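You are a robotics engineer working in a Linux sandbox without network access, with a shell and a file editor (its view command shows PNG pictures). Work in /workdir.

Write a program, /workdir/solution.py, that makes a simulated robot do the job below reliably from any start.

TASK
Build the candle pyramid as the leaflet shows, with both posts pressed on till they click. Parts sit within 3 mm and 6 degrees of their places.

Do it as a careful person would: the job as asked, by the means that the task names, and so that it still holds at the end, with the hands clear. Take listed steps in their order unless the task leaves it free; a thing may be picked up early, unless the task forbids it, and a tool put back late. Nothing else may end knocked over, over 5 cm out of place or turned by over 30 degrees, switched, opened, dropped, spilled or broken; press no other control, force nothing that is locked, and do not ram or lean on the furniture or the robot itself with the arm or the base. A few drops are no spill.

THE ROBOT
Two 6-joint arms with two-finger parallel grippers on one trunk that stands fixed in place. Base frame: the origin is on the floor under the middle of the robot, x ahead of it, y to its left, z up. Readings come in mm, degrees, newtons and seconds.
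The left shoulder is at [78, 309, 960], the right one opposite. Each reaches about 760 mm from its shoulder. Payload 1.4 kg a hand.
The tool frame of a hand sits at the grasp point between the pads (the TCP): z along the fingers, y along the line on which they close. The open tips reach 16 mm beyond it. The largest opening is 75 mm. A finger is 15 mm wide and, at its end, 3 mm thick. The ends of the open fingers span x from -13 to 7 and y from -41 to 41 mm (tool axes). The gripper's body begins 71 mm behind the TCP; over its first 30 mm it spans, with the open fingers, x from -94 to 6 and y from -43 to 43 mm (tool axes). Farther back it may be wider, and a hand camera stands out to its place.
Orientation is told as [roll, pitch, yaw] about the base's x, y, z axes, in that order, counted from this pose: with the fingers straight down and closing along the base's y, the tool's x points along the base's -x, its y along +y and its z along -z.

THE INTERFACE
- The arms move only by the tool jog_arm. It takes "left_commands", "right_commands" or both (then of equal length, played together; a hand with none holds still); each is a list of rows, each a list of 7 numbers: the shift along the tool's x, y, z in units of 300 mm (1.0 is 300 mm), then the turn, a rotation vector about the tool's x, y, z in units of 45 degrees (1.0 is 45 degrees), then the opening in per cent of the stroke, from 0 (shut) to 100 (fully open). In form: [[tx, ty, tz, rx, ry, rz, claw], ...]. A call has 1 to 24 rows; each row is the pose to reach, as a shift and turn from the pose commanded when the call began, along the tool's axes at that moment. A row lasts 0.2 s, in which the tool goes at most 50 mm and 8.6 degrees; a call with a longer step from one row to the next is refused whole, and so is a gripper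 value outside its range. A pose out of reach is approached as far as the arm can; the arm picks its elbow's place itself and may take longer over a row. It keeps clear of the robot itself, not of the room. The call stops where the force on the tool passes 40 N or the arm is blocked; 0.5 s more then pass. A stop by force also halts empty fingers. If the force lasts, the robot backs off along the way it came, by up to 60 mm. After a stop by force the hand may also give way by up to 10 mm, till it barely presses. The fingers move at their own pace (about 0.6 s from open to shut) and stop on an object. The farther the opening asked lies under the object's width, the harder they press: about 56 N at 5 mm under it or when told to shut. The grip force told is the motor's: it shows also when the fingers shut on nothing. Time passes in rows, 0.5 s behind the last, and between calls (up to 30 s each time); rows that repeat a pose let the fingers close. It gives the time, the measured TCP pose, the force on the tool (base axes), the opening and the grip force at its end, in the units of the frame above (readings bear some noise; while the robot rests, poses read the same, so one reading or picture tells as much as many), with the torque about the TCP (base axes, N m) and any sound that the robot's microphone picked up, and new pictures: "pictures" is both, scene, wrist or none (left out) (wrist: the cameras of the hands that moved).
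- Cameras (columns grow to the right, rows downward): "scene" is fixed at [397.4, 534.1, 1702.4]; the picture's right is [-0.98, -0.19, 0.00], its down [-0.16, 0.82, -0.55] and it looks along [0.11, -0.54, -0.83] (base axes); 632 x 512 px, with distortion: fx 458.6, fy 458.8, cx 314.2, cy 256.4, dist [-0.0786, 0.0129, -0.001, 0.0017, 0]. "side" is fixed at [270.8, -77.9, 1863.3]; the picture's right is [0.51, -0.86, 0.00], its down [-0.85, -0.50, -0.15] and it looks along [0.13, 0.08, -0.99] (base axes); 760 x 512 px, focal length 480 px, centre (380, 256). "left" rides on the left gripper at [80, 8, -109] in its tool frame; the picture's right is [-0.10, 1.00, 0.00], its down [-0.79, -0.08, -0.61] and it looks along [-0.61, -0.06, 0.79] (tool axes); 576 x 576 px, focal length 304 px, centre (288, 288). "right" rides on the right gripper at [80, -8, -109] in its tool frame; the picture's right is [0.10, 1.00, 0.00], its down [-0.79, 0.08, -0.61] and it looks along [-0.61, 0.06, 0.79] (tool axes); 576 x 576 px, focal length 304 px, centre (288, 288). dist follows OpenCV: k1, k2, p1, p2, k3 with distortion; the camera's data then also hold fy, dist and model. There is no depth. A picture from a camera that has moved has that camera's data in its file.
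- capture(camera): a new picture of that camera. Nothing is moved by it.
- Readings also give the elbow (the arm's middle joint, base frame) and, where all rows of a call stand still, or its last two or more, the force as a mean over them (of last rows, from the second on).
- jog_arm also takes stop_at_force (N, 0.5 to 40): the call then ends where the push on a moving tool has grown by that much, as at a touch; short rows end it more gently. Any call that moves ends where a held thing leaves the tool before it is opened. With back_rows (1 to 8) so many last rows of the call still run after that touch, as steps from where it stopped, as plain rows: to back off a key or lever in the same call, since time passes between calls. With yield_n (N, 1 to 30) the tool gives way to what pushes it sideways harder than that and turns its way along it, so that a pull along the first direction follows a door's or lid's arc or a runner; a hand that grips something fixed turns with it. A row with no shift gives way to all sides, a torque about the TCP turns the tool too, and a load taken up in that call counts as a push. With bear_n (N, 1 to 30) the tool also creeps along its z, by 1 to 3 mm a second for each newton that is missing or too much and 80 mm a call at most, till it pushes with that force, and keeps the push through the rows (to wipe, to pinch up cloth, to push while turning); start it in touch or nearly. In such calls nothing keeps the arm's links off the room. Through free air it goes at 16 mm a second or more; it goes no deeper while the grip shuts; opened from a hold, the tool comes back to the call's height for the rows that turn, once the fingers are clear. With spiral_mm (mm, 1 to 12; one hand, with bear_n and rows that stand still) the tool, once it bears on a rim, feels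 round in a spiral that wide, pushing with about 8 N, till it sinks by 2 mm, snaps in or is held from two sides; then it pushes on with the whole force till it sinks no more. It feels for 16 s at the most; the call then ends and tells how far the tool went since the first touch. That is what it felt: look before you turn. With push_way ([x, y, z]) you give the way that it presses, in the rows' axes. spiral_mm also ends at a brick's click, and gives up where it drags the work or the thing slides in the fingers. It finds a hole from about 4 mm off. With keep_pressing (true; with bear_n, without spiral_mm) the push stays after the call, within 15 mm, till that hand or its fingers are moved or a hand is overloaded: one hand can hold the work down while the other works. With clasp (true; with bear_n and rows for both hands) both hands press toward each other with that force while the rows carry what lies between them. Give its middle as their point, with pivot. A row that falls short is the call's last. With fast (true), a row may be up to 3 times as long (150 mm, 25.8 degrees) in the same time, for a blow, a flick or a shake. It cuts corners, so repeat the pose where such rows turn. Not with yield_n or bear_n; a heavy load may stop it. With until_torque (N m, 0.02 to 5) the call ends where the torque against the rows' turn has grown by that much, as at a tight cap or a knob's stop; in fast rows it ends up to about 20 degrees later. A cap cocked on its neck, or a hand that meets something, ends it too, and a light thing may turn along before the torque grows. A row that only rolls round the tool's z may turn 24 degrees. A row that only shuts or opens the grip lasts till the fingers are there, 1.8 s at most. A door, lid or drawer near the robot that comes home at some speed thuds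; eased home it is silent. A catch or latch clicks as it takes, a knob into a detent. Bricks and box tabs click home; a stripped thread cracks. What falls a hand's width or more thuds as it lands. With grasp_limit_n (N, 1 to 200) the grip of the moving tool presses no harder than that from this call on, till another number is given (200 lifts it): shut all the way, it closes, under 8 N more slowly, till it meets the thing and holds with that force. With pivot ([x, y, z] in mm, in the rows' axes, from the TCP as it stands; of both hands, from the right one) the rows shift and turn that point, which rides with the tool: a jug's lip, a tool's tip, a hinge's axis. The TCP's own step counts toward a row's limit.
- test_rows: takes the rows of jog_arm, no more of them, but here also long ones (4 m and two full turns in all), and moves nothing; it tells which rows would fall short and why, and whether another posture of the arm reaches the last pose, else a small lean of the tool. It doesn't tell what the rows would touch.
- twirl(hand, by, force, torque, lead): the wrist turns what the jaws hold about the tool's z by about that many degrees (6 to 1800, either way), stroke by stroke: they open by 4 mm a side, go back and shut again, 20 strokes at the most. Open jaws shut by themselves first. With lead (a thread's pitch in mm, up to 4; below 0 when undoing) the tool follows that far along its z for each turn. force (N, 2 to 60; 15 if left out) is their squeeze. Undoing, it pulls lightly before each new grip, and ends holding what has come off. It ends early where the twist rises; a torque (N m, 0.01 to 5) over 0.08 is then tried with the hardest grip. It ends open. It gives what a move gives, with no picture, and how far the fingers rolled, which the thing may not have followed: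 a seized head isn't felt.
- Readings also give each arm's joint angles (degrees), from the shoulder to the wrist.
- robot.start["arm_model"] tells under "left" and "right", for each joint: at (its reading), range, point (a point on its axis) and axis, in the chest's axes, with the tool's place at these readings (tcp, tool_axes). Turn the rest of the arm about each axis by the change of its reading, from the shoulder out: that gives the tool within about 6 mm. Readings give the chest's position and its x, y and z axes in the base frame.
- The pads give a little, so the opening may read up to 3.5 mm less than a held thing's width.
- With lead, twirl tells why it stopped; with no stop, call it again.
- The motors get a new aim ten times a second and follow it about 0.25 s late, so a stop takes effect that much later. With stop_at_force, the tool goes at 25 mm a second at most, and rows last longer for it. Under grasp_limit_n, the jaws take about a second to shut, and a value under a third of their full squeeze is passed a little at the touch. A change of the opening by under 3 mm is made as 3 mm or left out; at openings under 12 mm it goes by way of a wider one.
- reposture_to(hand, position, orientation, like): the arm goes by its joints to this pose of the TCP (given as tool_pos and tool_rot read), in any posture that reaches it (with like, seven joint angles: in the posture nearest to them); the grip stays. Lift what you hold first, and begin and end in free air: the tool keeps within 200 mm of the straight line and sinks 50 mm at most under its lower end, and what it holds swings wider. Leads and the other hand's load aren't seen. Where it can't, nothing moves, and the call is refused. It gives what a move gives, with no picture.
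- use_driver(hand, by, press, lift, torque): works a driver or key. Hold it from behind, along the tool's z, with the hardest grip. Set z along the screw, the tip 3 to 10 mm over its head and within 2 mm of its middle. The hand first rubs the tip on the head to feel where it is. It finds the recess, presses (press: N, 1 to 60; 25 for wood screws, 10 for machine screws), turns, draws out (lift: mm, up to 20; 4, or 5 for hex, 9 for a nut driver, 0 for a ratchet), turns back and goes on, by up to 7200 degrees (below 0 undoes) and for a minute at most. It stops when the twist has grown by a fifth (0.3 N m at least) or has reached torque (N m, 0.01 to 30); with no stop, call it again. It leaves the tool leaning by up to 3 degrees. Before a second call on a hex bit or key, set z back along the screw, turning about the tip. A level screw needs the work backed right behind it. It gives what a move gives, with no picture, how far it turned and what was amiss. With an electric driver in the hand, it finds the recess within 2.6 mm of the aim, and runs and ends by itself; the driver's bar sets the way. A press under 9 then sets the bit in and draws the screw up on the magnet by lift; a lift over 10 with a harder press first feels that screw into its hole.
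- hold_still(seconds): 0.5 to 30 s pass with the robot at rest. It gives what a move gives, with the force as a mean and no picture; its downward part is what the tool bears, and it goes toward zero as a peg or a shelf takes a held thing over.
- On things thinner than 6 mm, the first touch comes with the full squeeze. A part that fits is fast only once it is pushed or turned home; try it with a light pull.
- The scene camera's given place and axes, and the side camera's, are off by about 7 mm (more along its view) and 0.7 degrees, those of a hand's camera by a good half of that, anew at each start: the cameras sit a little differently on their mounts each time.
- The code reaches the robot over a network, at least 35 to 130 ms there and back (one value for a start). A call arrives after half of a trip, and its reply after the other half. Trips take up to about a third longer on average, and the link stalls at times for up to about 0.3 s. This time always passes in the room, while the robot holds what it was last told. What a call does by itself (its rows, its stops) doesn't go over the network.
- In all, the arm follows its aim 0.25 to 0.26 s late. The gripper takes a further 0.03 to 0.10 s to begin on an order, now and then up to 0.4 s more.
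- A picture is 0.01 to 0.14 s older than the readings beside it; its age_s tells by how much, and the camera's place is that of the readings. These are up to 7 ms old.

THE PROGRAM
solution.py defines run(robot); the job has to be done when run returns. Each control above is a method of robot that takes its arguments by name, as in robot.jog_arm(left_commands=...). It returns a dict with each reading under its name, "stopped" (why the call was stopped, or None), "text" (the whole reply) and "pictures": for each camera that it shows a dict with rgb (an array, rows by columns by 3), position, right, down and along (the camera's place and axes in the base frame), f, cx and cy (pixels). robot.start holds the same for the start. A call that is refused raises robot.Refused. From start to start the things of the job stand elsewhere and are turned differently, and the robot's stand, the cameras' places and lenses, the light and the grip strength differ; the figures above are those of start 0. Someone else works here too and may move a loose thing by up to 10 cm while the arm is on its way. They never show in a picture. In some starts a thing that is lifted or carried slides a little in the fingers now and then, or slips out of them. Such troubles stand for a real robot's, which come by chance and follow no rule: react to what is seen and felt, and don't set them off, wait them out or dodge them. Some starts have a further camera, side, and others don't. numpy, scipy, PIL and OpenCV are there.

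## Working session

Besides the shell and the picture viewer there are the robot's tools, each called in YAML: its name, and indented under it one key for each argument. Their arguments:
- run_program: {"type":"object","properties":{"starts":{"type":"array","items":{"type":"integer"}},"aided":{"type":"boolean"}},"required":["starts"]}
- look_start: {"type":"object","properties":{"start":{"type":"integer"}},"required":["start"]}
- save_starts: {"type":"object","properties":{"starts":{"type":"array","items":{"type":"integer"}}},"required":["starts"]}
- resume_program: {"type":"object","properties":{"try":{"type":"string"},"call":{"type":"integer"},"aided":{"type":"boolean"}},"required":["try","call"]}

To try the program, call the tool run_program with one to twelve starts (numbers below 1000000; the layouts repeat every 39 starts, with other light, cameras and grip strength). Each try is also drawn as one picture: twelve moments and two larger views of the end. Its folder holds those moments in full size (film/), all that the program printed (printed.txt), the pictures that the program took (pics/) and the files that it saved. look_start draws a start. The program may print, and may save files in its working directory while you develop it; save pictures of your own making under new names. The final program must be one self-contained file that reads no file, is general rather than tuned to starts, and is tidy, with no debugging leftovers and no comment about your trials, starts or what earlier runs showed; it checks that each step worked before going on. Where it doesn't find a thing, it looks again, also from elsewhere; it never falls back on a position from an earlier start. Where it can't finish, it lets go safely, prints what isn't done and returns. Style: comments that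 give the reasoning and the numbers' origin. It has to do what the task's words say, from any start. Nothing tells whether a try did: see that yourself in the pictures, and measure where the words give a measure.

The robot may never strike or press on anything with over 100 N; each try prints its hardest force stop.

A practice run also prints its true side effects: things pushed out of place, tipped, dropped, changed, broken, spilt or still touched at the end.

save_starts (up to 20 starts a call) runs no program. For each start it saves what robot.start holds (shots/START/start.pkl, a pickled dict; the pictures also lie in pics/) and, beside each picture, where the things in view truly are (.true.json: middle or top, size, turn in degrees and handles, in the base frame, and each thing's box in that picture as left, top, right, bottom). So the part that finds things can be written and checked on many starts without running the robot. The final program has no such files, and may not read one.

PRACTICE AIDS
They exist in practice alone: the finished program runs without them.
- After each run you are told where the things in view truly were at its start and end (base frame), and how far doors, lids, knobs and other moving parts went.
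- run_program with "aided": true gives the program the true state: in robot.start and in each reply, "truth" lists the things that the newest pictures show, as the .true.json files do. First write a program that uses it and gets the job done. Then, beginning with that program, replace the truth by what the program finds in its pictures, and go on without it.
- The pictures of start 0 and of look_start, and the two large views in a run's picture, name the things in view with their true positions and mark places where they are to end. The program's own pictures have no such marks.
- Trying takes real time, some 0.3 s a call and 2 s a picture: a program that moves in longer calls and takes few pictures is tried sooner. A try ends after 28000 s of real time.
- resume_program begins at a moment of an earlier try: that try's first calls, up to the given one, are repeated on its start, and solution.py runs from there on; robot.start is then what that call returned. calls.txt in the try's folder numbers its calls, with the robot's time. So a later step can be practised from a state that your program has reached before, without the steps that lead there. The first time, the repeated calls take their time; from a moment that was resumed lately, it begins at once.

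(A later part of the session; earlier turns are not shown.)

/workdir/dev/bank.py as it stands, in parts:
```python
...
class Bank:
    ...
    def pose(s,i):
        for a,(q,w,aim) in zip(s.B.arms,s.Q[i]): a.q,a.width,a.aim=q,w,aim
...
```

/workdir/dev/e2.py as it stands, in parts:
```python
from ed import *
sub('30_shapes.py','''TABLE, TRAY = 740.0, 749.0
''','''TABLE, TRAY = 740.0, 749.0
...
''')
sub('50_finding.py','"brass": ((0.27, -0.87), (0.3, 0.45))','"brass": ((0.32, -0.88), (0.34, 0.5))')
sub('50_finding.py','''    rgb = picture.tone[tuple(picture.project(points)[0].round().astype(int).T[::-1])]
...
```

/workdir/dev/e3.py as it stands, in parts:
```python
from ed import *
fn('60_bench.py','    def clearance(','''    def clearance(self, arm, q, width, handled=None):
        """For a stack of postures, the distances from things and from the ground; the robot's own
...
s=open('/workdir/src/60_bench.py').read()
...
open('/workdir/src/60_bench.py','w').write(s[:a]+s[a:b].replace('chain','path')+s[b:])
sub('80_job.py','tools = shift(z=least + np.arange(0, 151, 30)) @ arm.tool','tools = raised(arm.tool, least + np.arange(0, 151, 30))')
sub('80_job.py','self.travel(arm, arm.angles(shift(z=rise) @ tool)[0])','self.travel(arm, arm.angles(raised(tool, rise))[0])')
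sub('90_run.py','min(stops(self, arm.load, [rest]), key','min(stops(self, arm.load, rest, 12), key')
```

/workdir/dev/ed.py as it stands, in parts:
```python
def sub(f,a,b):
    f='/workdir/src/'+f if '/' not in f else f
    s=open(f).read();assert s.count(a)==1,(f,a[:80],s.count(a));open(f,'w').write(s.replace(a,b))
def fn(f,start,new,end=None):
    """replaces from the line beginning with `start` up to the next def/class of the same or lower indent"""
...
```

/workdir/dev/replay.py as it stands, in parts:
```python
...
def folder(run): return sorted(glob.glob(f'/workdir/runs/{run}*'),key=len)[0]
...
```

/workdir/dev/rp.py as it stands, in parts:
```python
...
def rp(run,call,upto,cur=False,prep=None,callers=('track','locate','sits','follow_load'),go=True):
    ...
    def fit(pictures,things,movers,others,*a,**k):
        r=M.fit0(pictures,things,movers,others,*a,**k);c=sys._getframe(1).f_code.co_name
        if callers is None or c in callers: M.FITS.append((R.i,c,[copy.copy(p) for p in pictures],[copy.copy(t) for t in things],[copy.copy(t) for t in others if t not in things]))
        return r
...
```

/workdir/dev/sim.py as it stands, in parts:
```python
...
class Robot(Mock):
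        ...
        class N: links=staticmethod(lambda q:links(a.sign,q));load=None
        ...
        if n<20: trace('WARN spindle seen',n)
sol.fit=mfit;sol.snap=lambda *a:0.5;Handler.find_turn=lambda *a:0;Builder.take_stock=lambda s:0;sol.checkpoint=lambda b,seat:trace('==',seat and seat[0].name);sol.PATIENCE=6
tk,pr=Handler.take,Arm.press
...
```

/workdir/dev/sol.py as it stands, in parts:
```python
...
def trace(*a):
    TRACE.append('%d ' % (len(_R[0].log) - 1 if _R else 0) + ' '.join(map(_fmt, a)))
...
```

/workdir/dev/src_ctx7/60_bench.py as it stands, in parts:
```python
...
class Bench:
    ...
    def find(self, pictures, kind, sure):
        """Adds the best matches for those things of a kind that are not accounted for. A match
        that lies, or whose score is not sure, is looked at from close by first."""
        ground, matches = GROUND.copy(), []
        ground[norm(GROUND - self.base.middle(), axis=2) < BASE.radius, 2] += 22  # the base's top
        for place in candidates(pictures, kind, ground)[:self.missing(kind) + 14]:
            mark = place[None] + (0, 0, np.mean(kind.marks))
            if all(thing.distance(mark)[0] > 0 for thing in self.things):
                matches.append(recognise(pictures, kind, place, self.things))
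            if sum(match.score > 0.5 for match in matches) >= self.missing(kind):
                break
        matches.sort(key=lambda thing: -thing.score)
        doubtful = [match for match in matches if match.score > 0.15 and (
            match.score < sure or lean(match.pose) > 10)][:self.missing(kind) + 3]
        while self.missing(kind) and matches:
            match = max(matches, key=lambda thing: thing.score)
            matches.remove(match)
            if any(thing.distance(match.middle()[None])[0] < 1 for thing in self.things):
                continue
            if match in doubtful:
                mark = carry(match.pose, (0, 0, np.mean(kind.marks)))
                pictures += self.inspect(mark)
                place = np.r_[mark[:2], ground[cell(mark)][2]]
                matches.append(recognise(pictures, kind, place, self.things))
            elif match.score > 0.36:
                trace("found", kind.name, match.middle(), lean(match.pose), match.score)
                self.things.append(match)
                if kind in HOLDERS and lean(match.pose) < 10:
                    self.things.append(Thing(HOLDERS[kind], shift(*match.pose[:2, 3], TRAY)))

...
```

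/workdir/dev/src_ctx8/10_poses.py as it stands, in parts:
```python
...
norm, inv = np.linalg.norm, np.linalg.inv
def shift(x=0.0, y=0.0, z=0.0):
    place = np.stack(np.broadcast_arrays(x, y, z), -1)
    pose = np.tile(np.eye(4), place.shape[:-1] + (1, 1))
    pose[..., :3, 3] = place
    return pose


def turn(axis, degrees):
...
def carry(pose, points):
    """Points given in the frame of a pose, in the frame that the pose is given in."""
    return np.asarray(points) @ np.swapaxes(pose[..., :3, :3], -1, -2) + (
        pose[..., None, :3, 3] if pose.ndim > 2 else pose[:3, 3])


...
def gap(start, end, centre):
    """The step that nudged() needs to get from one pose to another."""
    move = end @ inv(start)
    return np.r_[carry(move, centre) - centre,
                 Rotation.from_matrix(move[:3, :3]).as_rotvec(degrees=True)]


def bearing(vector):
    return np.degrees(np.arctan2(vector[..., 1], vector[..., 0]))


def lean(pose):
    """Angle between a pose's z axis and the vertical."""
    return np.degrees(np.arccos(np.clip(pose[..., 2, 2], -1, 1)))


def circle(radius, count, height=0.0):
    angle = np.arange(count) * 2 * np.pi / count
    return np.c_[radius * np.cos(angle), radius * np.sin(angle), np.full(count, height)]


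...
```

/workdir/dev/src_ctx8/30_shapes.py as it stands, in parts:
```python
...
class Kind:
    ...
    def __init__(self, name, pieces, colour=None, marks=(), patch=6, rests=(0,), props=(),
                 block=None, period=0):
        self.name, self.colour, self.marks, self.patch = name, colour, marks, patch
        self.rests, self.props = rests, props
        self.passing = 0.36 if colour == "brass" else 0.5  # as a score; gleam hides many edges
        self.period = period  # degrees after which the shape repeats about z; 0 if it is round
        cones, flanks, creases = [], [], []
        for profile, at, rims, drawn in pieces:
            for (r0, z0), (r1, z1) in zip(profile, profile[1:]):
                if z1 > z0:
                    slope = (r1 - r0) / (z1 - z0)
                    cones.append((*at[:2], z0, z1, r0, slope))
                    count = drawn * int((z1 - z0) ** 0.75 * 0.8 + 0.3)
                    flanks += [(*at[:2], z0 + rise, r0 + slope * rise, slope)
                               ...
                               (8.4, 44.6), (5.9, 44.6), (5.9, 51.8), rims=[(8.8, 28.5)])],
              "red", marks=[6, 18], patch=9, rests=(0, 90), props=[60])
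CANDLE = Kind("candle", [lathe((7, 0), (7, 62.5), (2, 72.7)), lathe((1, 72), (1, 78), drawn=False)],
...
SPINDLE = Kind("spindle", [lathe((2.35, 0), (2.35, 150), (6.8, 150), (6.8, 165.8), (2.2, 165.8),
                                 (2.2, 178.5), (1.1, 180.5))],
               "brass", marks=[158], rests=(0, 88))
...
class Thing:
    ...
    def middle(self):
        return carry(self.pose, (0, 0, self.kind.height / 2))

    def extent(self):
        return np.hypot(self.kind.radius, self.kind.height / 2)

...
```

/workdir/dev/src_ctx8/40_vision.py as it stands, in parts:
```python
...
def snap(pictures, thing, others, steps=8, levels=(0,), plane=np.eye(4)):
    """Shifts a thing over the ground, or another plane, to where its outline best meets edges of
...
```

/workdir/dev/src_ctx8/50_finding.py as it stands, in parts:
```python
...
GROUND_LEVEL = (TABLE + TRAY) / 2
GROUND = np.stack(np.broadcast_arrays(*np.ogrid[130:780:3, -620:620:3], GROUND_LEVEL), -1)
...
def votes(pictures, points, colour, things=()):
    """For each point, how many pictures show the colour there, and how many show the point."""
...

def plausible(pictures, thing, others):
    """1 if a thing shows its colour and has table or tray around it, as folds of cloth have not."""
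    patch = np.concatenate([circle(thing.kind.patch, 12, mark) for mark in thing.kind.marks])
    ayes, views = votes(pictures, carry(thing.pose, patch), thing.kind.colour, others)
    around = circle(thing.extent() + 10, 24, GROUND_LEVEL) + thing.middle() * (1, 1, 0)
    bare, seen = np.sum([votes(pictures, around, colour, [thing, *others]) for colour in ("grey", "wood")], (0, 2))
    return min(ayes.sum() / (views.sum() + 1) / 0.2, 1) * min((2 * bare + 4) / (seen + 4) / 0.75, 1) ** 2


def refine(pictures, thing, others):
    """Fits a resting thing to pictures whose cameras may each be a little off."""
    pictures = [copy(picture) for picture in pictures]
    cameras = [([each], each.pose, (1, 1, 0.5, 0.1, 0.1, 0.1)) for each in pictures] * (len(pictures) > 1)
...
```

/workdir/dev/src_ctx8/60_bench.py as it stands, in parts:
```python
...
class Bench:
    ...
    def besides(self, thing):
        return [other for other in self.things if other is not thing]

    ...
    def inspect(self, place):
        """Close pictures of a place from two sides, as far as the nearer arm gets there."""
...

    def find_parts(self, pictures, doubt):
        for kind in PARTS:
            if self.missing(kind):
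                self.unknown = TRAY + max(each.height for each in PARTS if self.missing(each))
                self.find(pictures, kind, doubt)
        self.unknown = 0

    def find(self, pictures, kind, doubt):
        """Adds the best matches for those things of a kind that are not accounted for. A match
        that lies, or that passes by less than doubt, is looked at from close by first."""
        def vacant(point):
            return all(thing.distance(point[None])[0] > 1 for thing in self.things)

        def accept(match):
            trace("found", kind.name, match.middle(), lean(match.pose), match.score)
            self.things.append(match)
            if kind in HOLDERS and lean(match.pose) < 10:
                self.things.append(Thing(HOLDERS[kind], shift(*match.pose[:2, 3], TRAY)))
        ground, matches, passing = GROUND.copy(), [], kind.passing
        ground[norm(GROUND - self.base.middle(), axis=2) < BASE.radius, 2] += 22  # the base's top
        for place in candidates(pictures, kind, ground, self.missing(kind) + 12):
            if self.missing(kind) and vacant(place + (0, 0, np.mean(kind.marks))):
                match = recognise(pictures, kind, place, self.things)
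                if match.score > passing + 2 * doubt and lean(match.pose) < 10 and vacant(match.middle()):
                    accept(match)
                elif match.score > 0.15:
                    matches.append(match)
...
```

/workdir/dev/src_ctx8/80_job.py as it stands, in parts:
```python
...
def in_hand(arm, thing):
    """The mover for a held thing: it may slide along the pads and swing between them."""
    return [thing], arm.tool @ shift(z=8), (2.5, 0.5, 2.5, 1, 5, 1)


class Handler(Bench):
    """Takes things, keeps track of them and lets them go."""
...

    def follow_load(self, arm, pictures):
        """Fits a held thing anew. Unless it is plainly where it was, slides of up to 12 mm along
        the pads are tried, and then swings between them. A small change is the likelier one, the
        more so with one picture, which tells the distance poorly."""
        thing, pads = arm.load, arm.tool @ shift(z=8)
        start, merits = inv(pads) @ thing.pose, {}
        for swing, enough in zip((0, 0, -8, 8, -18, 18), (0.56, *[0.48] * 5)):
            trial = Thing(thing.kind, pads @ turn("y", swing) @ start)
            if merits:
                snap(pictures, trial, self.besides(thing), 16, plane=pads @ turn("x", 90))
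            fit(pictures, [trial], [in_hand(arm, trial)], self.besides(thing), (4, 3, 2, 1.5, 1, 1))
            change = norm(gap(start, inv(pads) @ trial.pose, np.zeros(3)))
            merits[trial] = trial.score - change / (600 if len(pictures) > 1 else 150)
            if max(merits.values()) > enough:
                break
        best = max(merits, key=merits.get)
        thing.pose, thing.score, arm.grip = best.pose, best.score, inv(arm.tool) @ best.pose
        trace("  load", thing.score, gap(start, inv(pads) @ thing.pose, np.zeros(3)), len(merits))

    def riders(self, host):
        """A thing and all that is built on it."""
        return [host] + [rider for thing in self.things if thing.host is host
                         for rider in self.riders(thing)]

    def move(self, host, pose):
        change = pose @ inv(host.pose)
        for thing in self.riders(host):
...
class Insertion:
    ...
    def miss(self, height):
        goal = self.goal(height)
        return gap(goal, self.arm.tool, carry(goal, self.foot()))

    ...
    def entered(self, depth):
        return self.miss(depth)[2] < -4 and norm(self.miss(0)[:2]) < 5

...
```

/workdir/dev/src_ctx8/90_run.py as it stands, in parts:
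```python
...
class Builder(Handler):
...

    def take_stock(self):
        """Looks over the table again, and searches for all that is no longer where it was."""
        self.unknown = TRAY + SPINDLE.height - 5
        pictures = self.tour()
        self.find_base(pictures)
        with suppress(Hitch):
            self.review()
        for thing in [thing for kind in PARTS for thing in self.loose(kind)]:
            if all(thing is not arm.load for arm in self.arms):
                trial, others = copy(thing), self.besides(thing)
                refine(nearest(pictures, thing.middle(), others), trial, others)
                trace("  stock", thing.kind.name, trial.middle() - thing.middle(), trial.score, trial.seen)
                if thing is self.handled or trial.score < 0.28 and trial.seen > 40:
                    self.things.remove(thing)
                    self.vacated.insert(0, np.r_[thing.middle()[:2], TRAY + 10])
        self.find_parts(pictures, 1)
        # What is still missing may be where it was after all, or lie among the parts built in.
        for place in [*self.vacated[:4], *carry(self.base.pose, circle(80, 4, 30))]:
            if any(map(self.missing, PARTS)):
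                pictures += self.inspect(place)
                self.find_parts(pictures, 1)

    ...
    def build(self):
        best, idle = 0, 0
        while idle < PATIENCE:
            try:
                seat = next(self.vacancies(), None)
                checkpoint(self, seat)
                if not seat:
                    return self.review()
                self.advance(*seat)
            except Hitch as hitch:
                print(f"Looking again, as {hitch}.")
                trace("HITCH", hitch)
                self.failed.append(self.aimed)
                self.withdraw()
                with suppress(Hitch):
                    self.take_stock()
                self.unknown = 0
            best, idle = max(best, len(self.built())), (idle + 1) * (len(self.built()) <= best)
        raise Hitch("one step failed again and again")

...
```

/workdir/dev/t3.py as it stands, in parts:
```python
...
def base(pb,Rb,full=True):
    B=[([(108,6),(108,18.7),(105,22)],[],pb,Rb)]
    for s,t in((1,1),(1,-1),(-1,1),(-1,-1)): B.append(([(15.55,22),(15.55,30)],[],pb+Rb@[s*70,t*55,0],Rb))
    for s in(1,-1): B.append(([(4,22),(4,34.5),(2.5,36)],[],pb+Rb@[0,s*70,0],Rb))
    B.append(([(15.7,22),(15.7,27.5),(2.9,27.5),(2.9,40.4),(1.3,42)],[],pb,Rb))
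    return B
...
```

View /workdir/v/x.png

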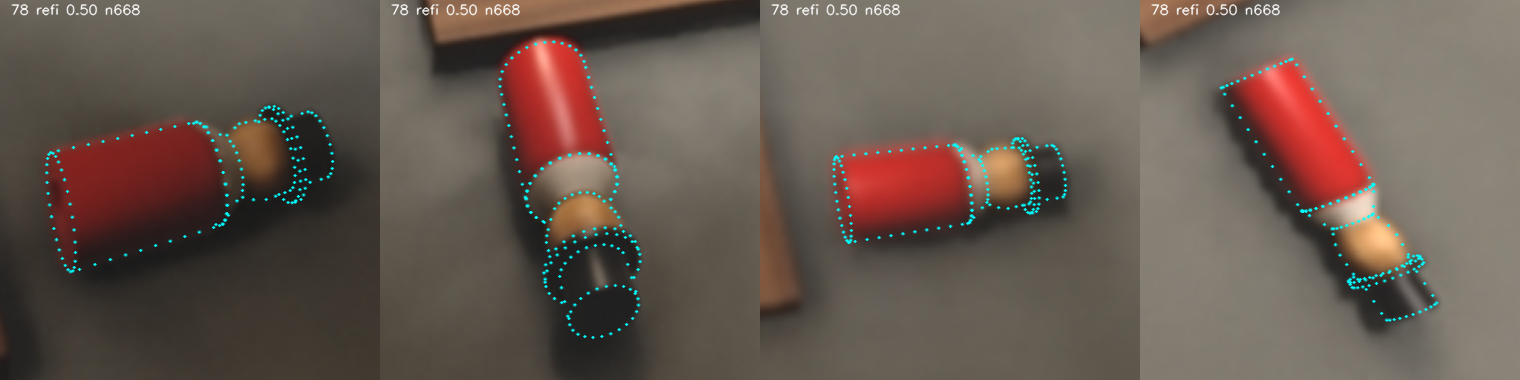

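```bash
cd /workdir/dev; cat ed.py; python - <<'E'
from ed import *
fn('80_job.py','    def follow_load(','''    def follow_load(self, arm, pictures):
        """Fits a held thing anew. Unless it is plainly where it was, all swings between the pads
        are tried, with slides of up to 12 mm along them. A small change is the likelier one, the
        more so with one picture, which tells the distance poorly."""
        thing, pads, others = arm.load, arm.tool @ shift(z=8), self.besides(arm.load)
        start = inv(pads) @ thing.pose

        def oddness(trial):
            change = norm(gap(start, inv(pads) @ trial.pose, np.zeros(3)))
            return change / (600 if len(pictures) > 1 else 150)

        def merit(trial):
            fit(pictures, [trial], [in_hand(arm, trial)], others, (4, 3, 2, 1.5, 1, 1))
            return trial.score - oddness(trial)
        best = Thing(thing.kind, thing.pose)
        merits = {best: merit(best)}
        if merits[best] < 0.56 or thing.kind is SPINDLE:  # a thin rod fits fairly well one width off
            trials = [Thing(thing.kind, pads @ turn("y", swing) @ start)
                      for swing in np.linspace(-60, 60, 1 + 2 * int(thing.extent() / 2))]
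            trials.sort(key=lambda trial: -snap(pictures, trial, others, 16, plane=pads @ turn("x", 90))
                        + oddness(trial))
            merits.update({trial: merit(trial) for trial in trials[:3]})
        best = max(merits, key=merits.get)
        thing.pose, thing.score, arm.grip = best.pose, best.score, inv(arm.tool) @ best.pose
        trace("  load", thing.score, gap(start, inv(pads) @ thing.pose, np.zeros(3)), len(merits))
''')
sub('80_job.py','''        return self.miss(depth)[2] < -4 and norm(self.miss(0)[:2]) < 5''',
'''        """Beside its bush, the spindle's foot would get 4.5 mm below the mouth as well."""
        least = 8 if self.thing.kind is SPINDLE else 4
        return self.miss(depth)[2] < -least and norm(self.miss(0)[:2]) < 5''')
fn('50_finding.py','def plausible(','''def plausible(pictures, thing, others):
    """1 if a thing shows its colour and was seen from within 400 mm. Unless it was seen from as
    close as 200 mm, it also needs table or tray around it, which folds of cloth have not."""
    patch = np.concatenate([circle(thing.kind.patch, 12, mark) for mark in thing.kind.marks])
    ayes, views = votes(pictures, carry(thing.pose, patch), thing.kind.colour, others)
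    around = circle(thing.extent() + 10, 24, GROUND_LEVEL) + thing.middle() * (1, 1, 0)
    bare, seen = np.sum([votes(pictures, around, colour, [thing, *others])
                         for colour in ("grey", "wood")], (0, 2))
    distance = min(norm(picture.pose[:3, 3] - thing.middle()) for picture in pictures)
    shares = [ayes.sum() / (views.sum() + 1) / 0.2, 400 / distance, (2 * bare + 4) / (seen + 4) / 0.75]
    return np.prod(np.minimum(shares, 1) ** (1, 2, np.clip(distance / 100 - 2, 0, 2)))
''')
sub('30_shapes.py','''                 block=None, period=0):''','''                 block=None, period=0, passing=0.5):''')
sub('30_shapes.py','''        self.passing = 0.36 if colour == "brass" else 0.5  # as a score; gleam hides many edges
''','''        self.passing = 0.36 if colour == "brass" else passing  # as a score; gleam hides many edges
''')
sub('30_shapes.py','''"red", marks=[6, 18], patch=9, rests=(0, 90), props=[60])''','''"red", marks=[6, 18], patch=9, rests=(0, 90), props=[60],
              passing=0.44)  # its black hat may be lost in shadow''')
sub('60_bench.py','''    def find_parts(self, pictures, doubt):''','''    def find_parts(self, pictures, doubt, mercy=0):''')
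sub('60_bench.py','''self.find(pictures, kind, doubt)''','''self.find(pictures, kind, doubt, kind.passing - mercy)''')
sub('60_bench.py','''    def find(self, pictures, kind, doubt):''','''    def find(self, pictures, kind, doubt, passing):''')
sub('60_bench.py','''ground, matches, passing = GROUND.copy(), [], kind.passing''','''ground, matches = GROUND.copy(), []''')
sub('90_run.py','''    def take_stock(self):
        """Looks over the table again, and searches for all that is no longer where it was."""''','''    def take_stock(self, mercy):
        """Looks over the table again, and searches for all that is no longer where it was. mercy
        lowers the score that a match needs."""''')
sub('90_run.py','''        self.find_parts(pictures, 1)
        # What''','''        self.find_parts(pictures, 1, mercy)
        # What''')
sub('90_run.py','''                self.find_parts(pictures, 1)
''','''                self.find_parts(pictures, 1, mercy)
''')
sub('90_run.py','''self.take_stock()''','''self.take_stock(0.02 * min(idle, 5))''')
sub('./sim.py','Builder.take_stock=lambda s:0','Builder.take_stock=lambda s,m:0')
sub('./sim.py','sol.snap=lambda *a:0.5','sol.snap=lambda *a,**k:0.5')
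E
cd ..; python dev/build.py lib; cd dev; cat > q4.py <<'E'
"""q4.py KINDS RUN..: old against new follow_load on recorded looks"""
from rp import *
import inspect,textwrap,time,sol
src=textwrap.dedent(inspect.getsource(sol.Handler.follow_load));np.set_printoptions(precision=1,suppress=True,linewidth=200)
NAMES={'brass candle cup':'cup','pyramid candle':'candle','turntable':'turntable','carol singer':'singer','cross bar':'bar','spindle':'spindle','fan wheel':'fan'}
kinds=sys.argv[1].split(',')
for run in sys.argv[2:]:
    cps=[(int(l.split()[0]),l.split()[2]) for l in open(folder(run)+'/trace.txt') if ' == ' in l];N=[0,0]
    def prep(M):
        if not hasattr(M,'fl0'): M.fl0=M.Handler.follow_load;exec(src,M.__dict__);M.fl1=M.follow_load
        def fl(s,arm,pictures):
            t=arm.load;p0,g0=t.pose,arm.grip;c=time.process_time();M.fl1(s,arm,pictures);N[1]+=time.process_time()-c;new,sn=t.pose,t.score;t.pose,arm.grip=p0,g0;M.fl0(s,arm,pictures);N[0]+=1
            d=np.linalg.norm(new[:3,3]-t.pose[:3,3])
            if d>1.5:
                T=M.L[M.R.i][2].get('truth',[])+M.L[M.R.i-1][2].get('truth',[]);tb=([x for x in T+M.L[0][2]['truth'] if x['name']=='pyramid base'])[0];y=tb['yaw']+90;y+=round((M.bearing(s.base.pose[:,0])-y)/180)*180
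                G=s.base.pose@np.linalg.inv(M.shift(*tb['centre'][:2],740)@M.turn('z',y));mid=lambda P:M.carry(P,(0,0,t.kind.height/2))
                c=min([(M.carry(G,x['centre']),x['tilt']) for x in T if NAMES.get(x['name'])==t.kind.name] or [(np.zeros(3),0)],key=lambda x:np.linalg.norm(x[0]-t.middle()))
                print(run[-3:],M.R.i,t.kind.name,len(pictures),'old %.2f'%t.score,mid(t.pose)-c[0],'%.0f'%(M.lean(t.pose)-c[1]),'new %.2f'%sn,mid(new)-c[0],'%.0f'%(M.lean(new)-c[1]),flush=True)
        M.Handler.follow_load=fl
    for (a,k),(b,_) in zip(cps,cps[1:]):
        if k in kinds:
            H=[int(l.split()[0]) for l in open(folder(run)+'/trace.txt') if 'HITCH' in l and a<=int(l.split()[0])<b]
            M=rp(run,a,min(H+[b]),prep=prep,callers=())
    print(run,N,flush=True)
E
R=$(ls ../runs | grep "^03[56]_"); (timeout 570 python q4.py spindle $(echo "$R" | sed -n '1~2p') > /tmp/q1a.txt 2>&1 & timeout 570 python q4.py spindle $(echo "$R" | sed -n '2~2p') > /tmp/q1b.txt 2>&1; wait); cat /tmp/q1a.txt /tmp/q1b.txt
```

```text
def sub(f,a,b):
    f='/workdir/src/'+f if '/' not in f else f
    s=open(f).read();assert s.count(a)==1,(f,a[:80],s.count(a));open(f,'w').write(s.replace(a,b))
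def fn(f,start,new,end=None):
    """replaces from the line beginning with `start` up to the next def/class of the same or lower indent"""
    import re
    f='/workdir/src/'+f if '/' not in f else f
    L=open(f).read().split('\n');i=[k for k,l in enumerate(L) if l.startswith(start)];assert len(i)==1,(start,i);i=i[0]
    ind=len(start)-len(start.lstrip());j=i+1
    while j<len(L) and not (L[j].strip() and len(L[j])-len(L[j].lstrip())<=ind): j+=1
    while L[j-1].strip()=='' : j-=1
    L[i:j]=new.rstrip('\n').split('\n') if new else []
    open(f,'w').write('\n'.join(L))
035_start169 [6, 6.811913626999997]
035_start178 [6, 7.108409123999996]
035_start197 [6, 6.1533395639999995]
035_start223 [6, 6.939066366000006]
036_start237 [0, 0]
036_start244 [6, 7.094680715999999]
036_start251 [6, 5.774798740000001]
036_start259 [6, 5.852247434999995]
036_start264 [6, 6.516054101999984]
035_start172 [6, 6.454199328]
035_start180 [6, 6.932121787000002]
035_start213 [6, 6.607978641999999]
035_start232 [6, 6.525962210000003]
036_start238 [23, 23.104028039000006]
036_start249 [6, 6.181301892999983]
036_start253 [6, 6.836186822999991]
036_start261 [6, 6.306590724000003]
036_start266 [6, 7.04142116700001]
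```

```bash
cd /workdir; ls dev src; wc -l src/*
```

```text
dev:
a1.py
a2.py
a3.py
a4.py
a5.py
a6.py
b1.py
b10.py
b11.py
b2.py
b3.py
b4.pkl
b4.py
b5.py
b6.py
b7.py
b8.py
b9.py
bank.py
build.py
c1.py
c2.py
c3.py
c3a.txt
c3b.txt
c4.py
c5.py
c6.py
cal6.pkl
cal6x.pkl
cal_39.pkl
cal_40.pkl
cal_41.pkl
cal_49.pkl
cal_52.pkl
cal_55.pkl
cal_57.pkl
cal_61.pkl
cal_64.pkl
cal_75.pkl
cal_76.pkl
d1.py
d2.py
d3.py
d4.py
d5.py
d6.py
data.py
dims.py
ds.py
e1.py
e2.py
e3.py
ed.py
f1.py
f1a.txt
f1b.txt
f2.py
f3.py
f4.py
fitdev.py
floor_39.pkl
floor_40.pkl
floor_41.pkl
floor_49.pkl
floor_52.pkl
floor_55.pkl
floor_57.pkl
floor_61.pkl
floor_64.pkl
floor_75.pkl
floor_76.pkl
g1.py
g2.py
g3.py
g4.py
g5.py
g6.py
g7.py
g8.py
h1.py
h10.py
h11.py
h2.py
h3.py
h4.py
h5.py
h6.py
h7.py
h8.py
h9.py
hi.sh
k1.py
k2.py
l1.py
l2.py
l3.py
lay.py
lib0.py
lib1.py
mock.py
mv.py
p1.py
pl.py
q1.py
q2.py
q3.py
q4.py
r1.py
r10.py
r11.py
r12.py
r13.py
r14.py
r15.py
r16.py
r17.py
r18.py
r2.py
r3.py
r4.py
r5.py
r6.py
r7.pkl
r7.py
r8.py
r9.py
rec.py
replay.py
rp.py
s0.txt
s1.py
s1.txt
s2.py
s3.py
sim.py
sol.py
src_ctx5
src_ctx6
src_ctx7
src_ctx8
st.py
t1.py
t2.py
t3.py
t4.py
t5.py
t6.py
util.py
w1.py

src:
10_poses.py
20_arm.py
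30_shapes.py
40_vision.py
50_finding.py
60_bench.py
70_plan.py
80_job.py
90_run.py
    77 src/10_poses.py
   260 src/20_arm.py
   218 src/30_shapes.py
   151 src/40_vision.py
   178 src/50_finding.py
   330 src/60_bench.py
   168 src/70_plan.py
   339 src/80_job.py
   190 src/90_run.py
  1911 total
```

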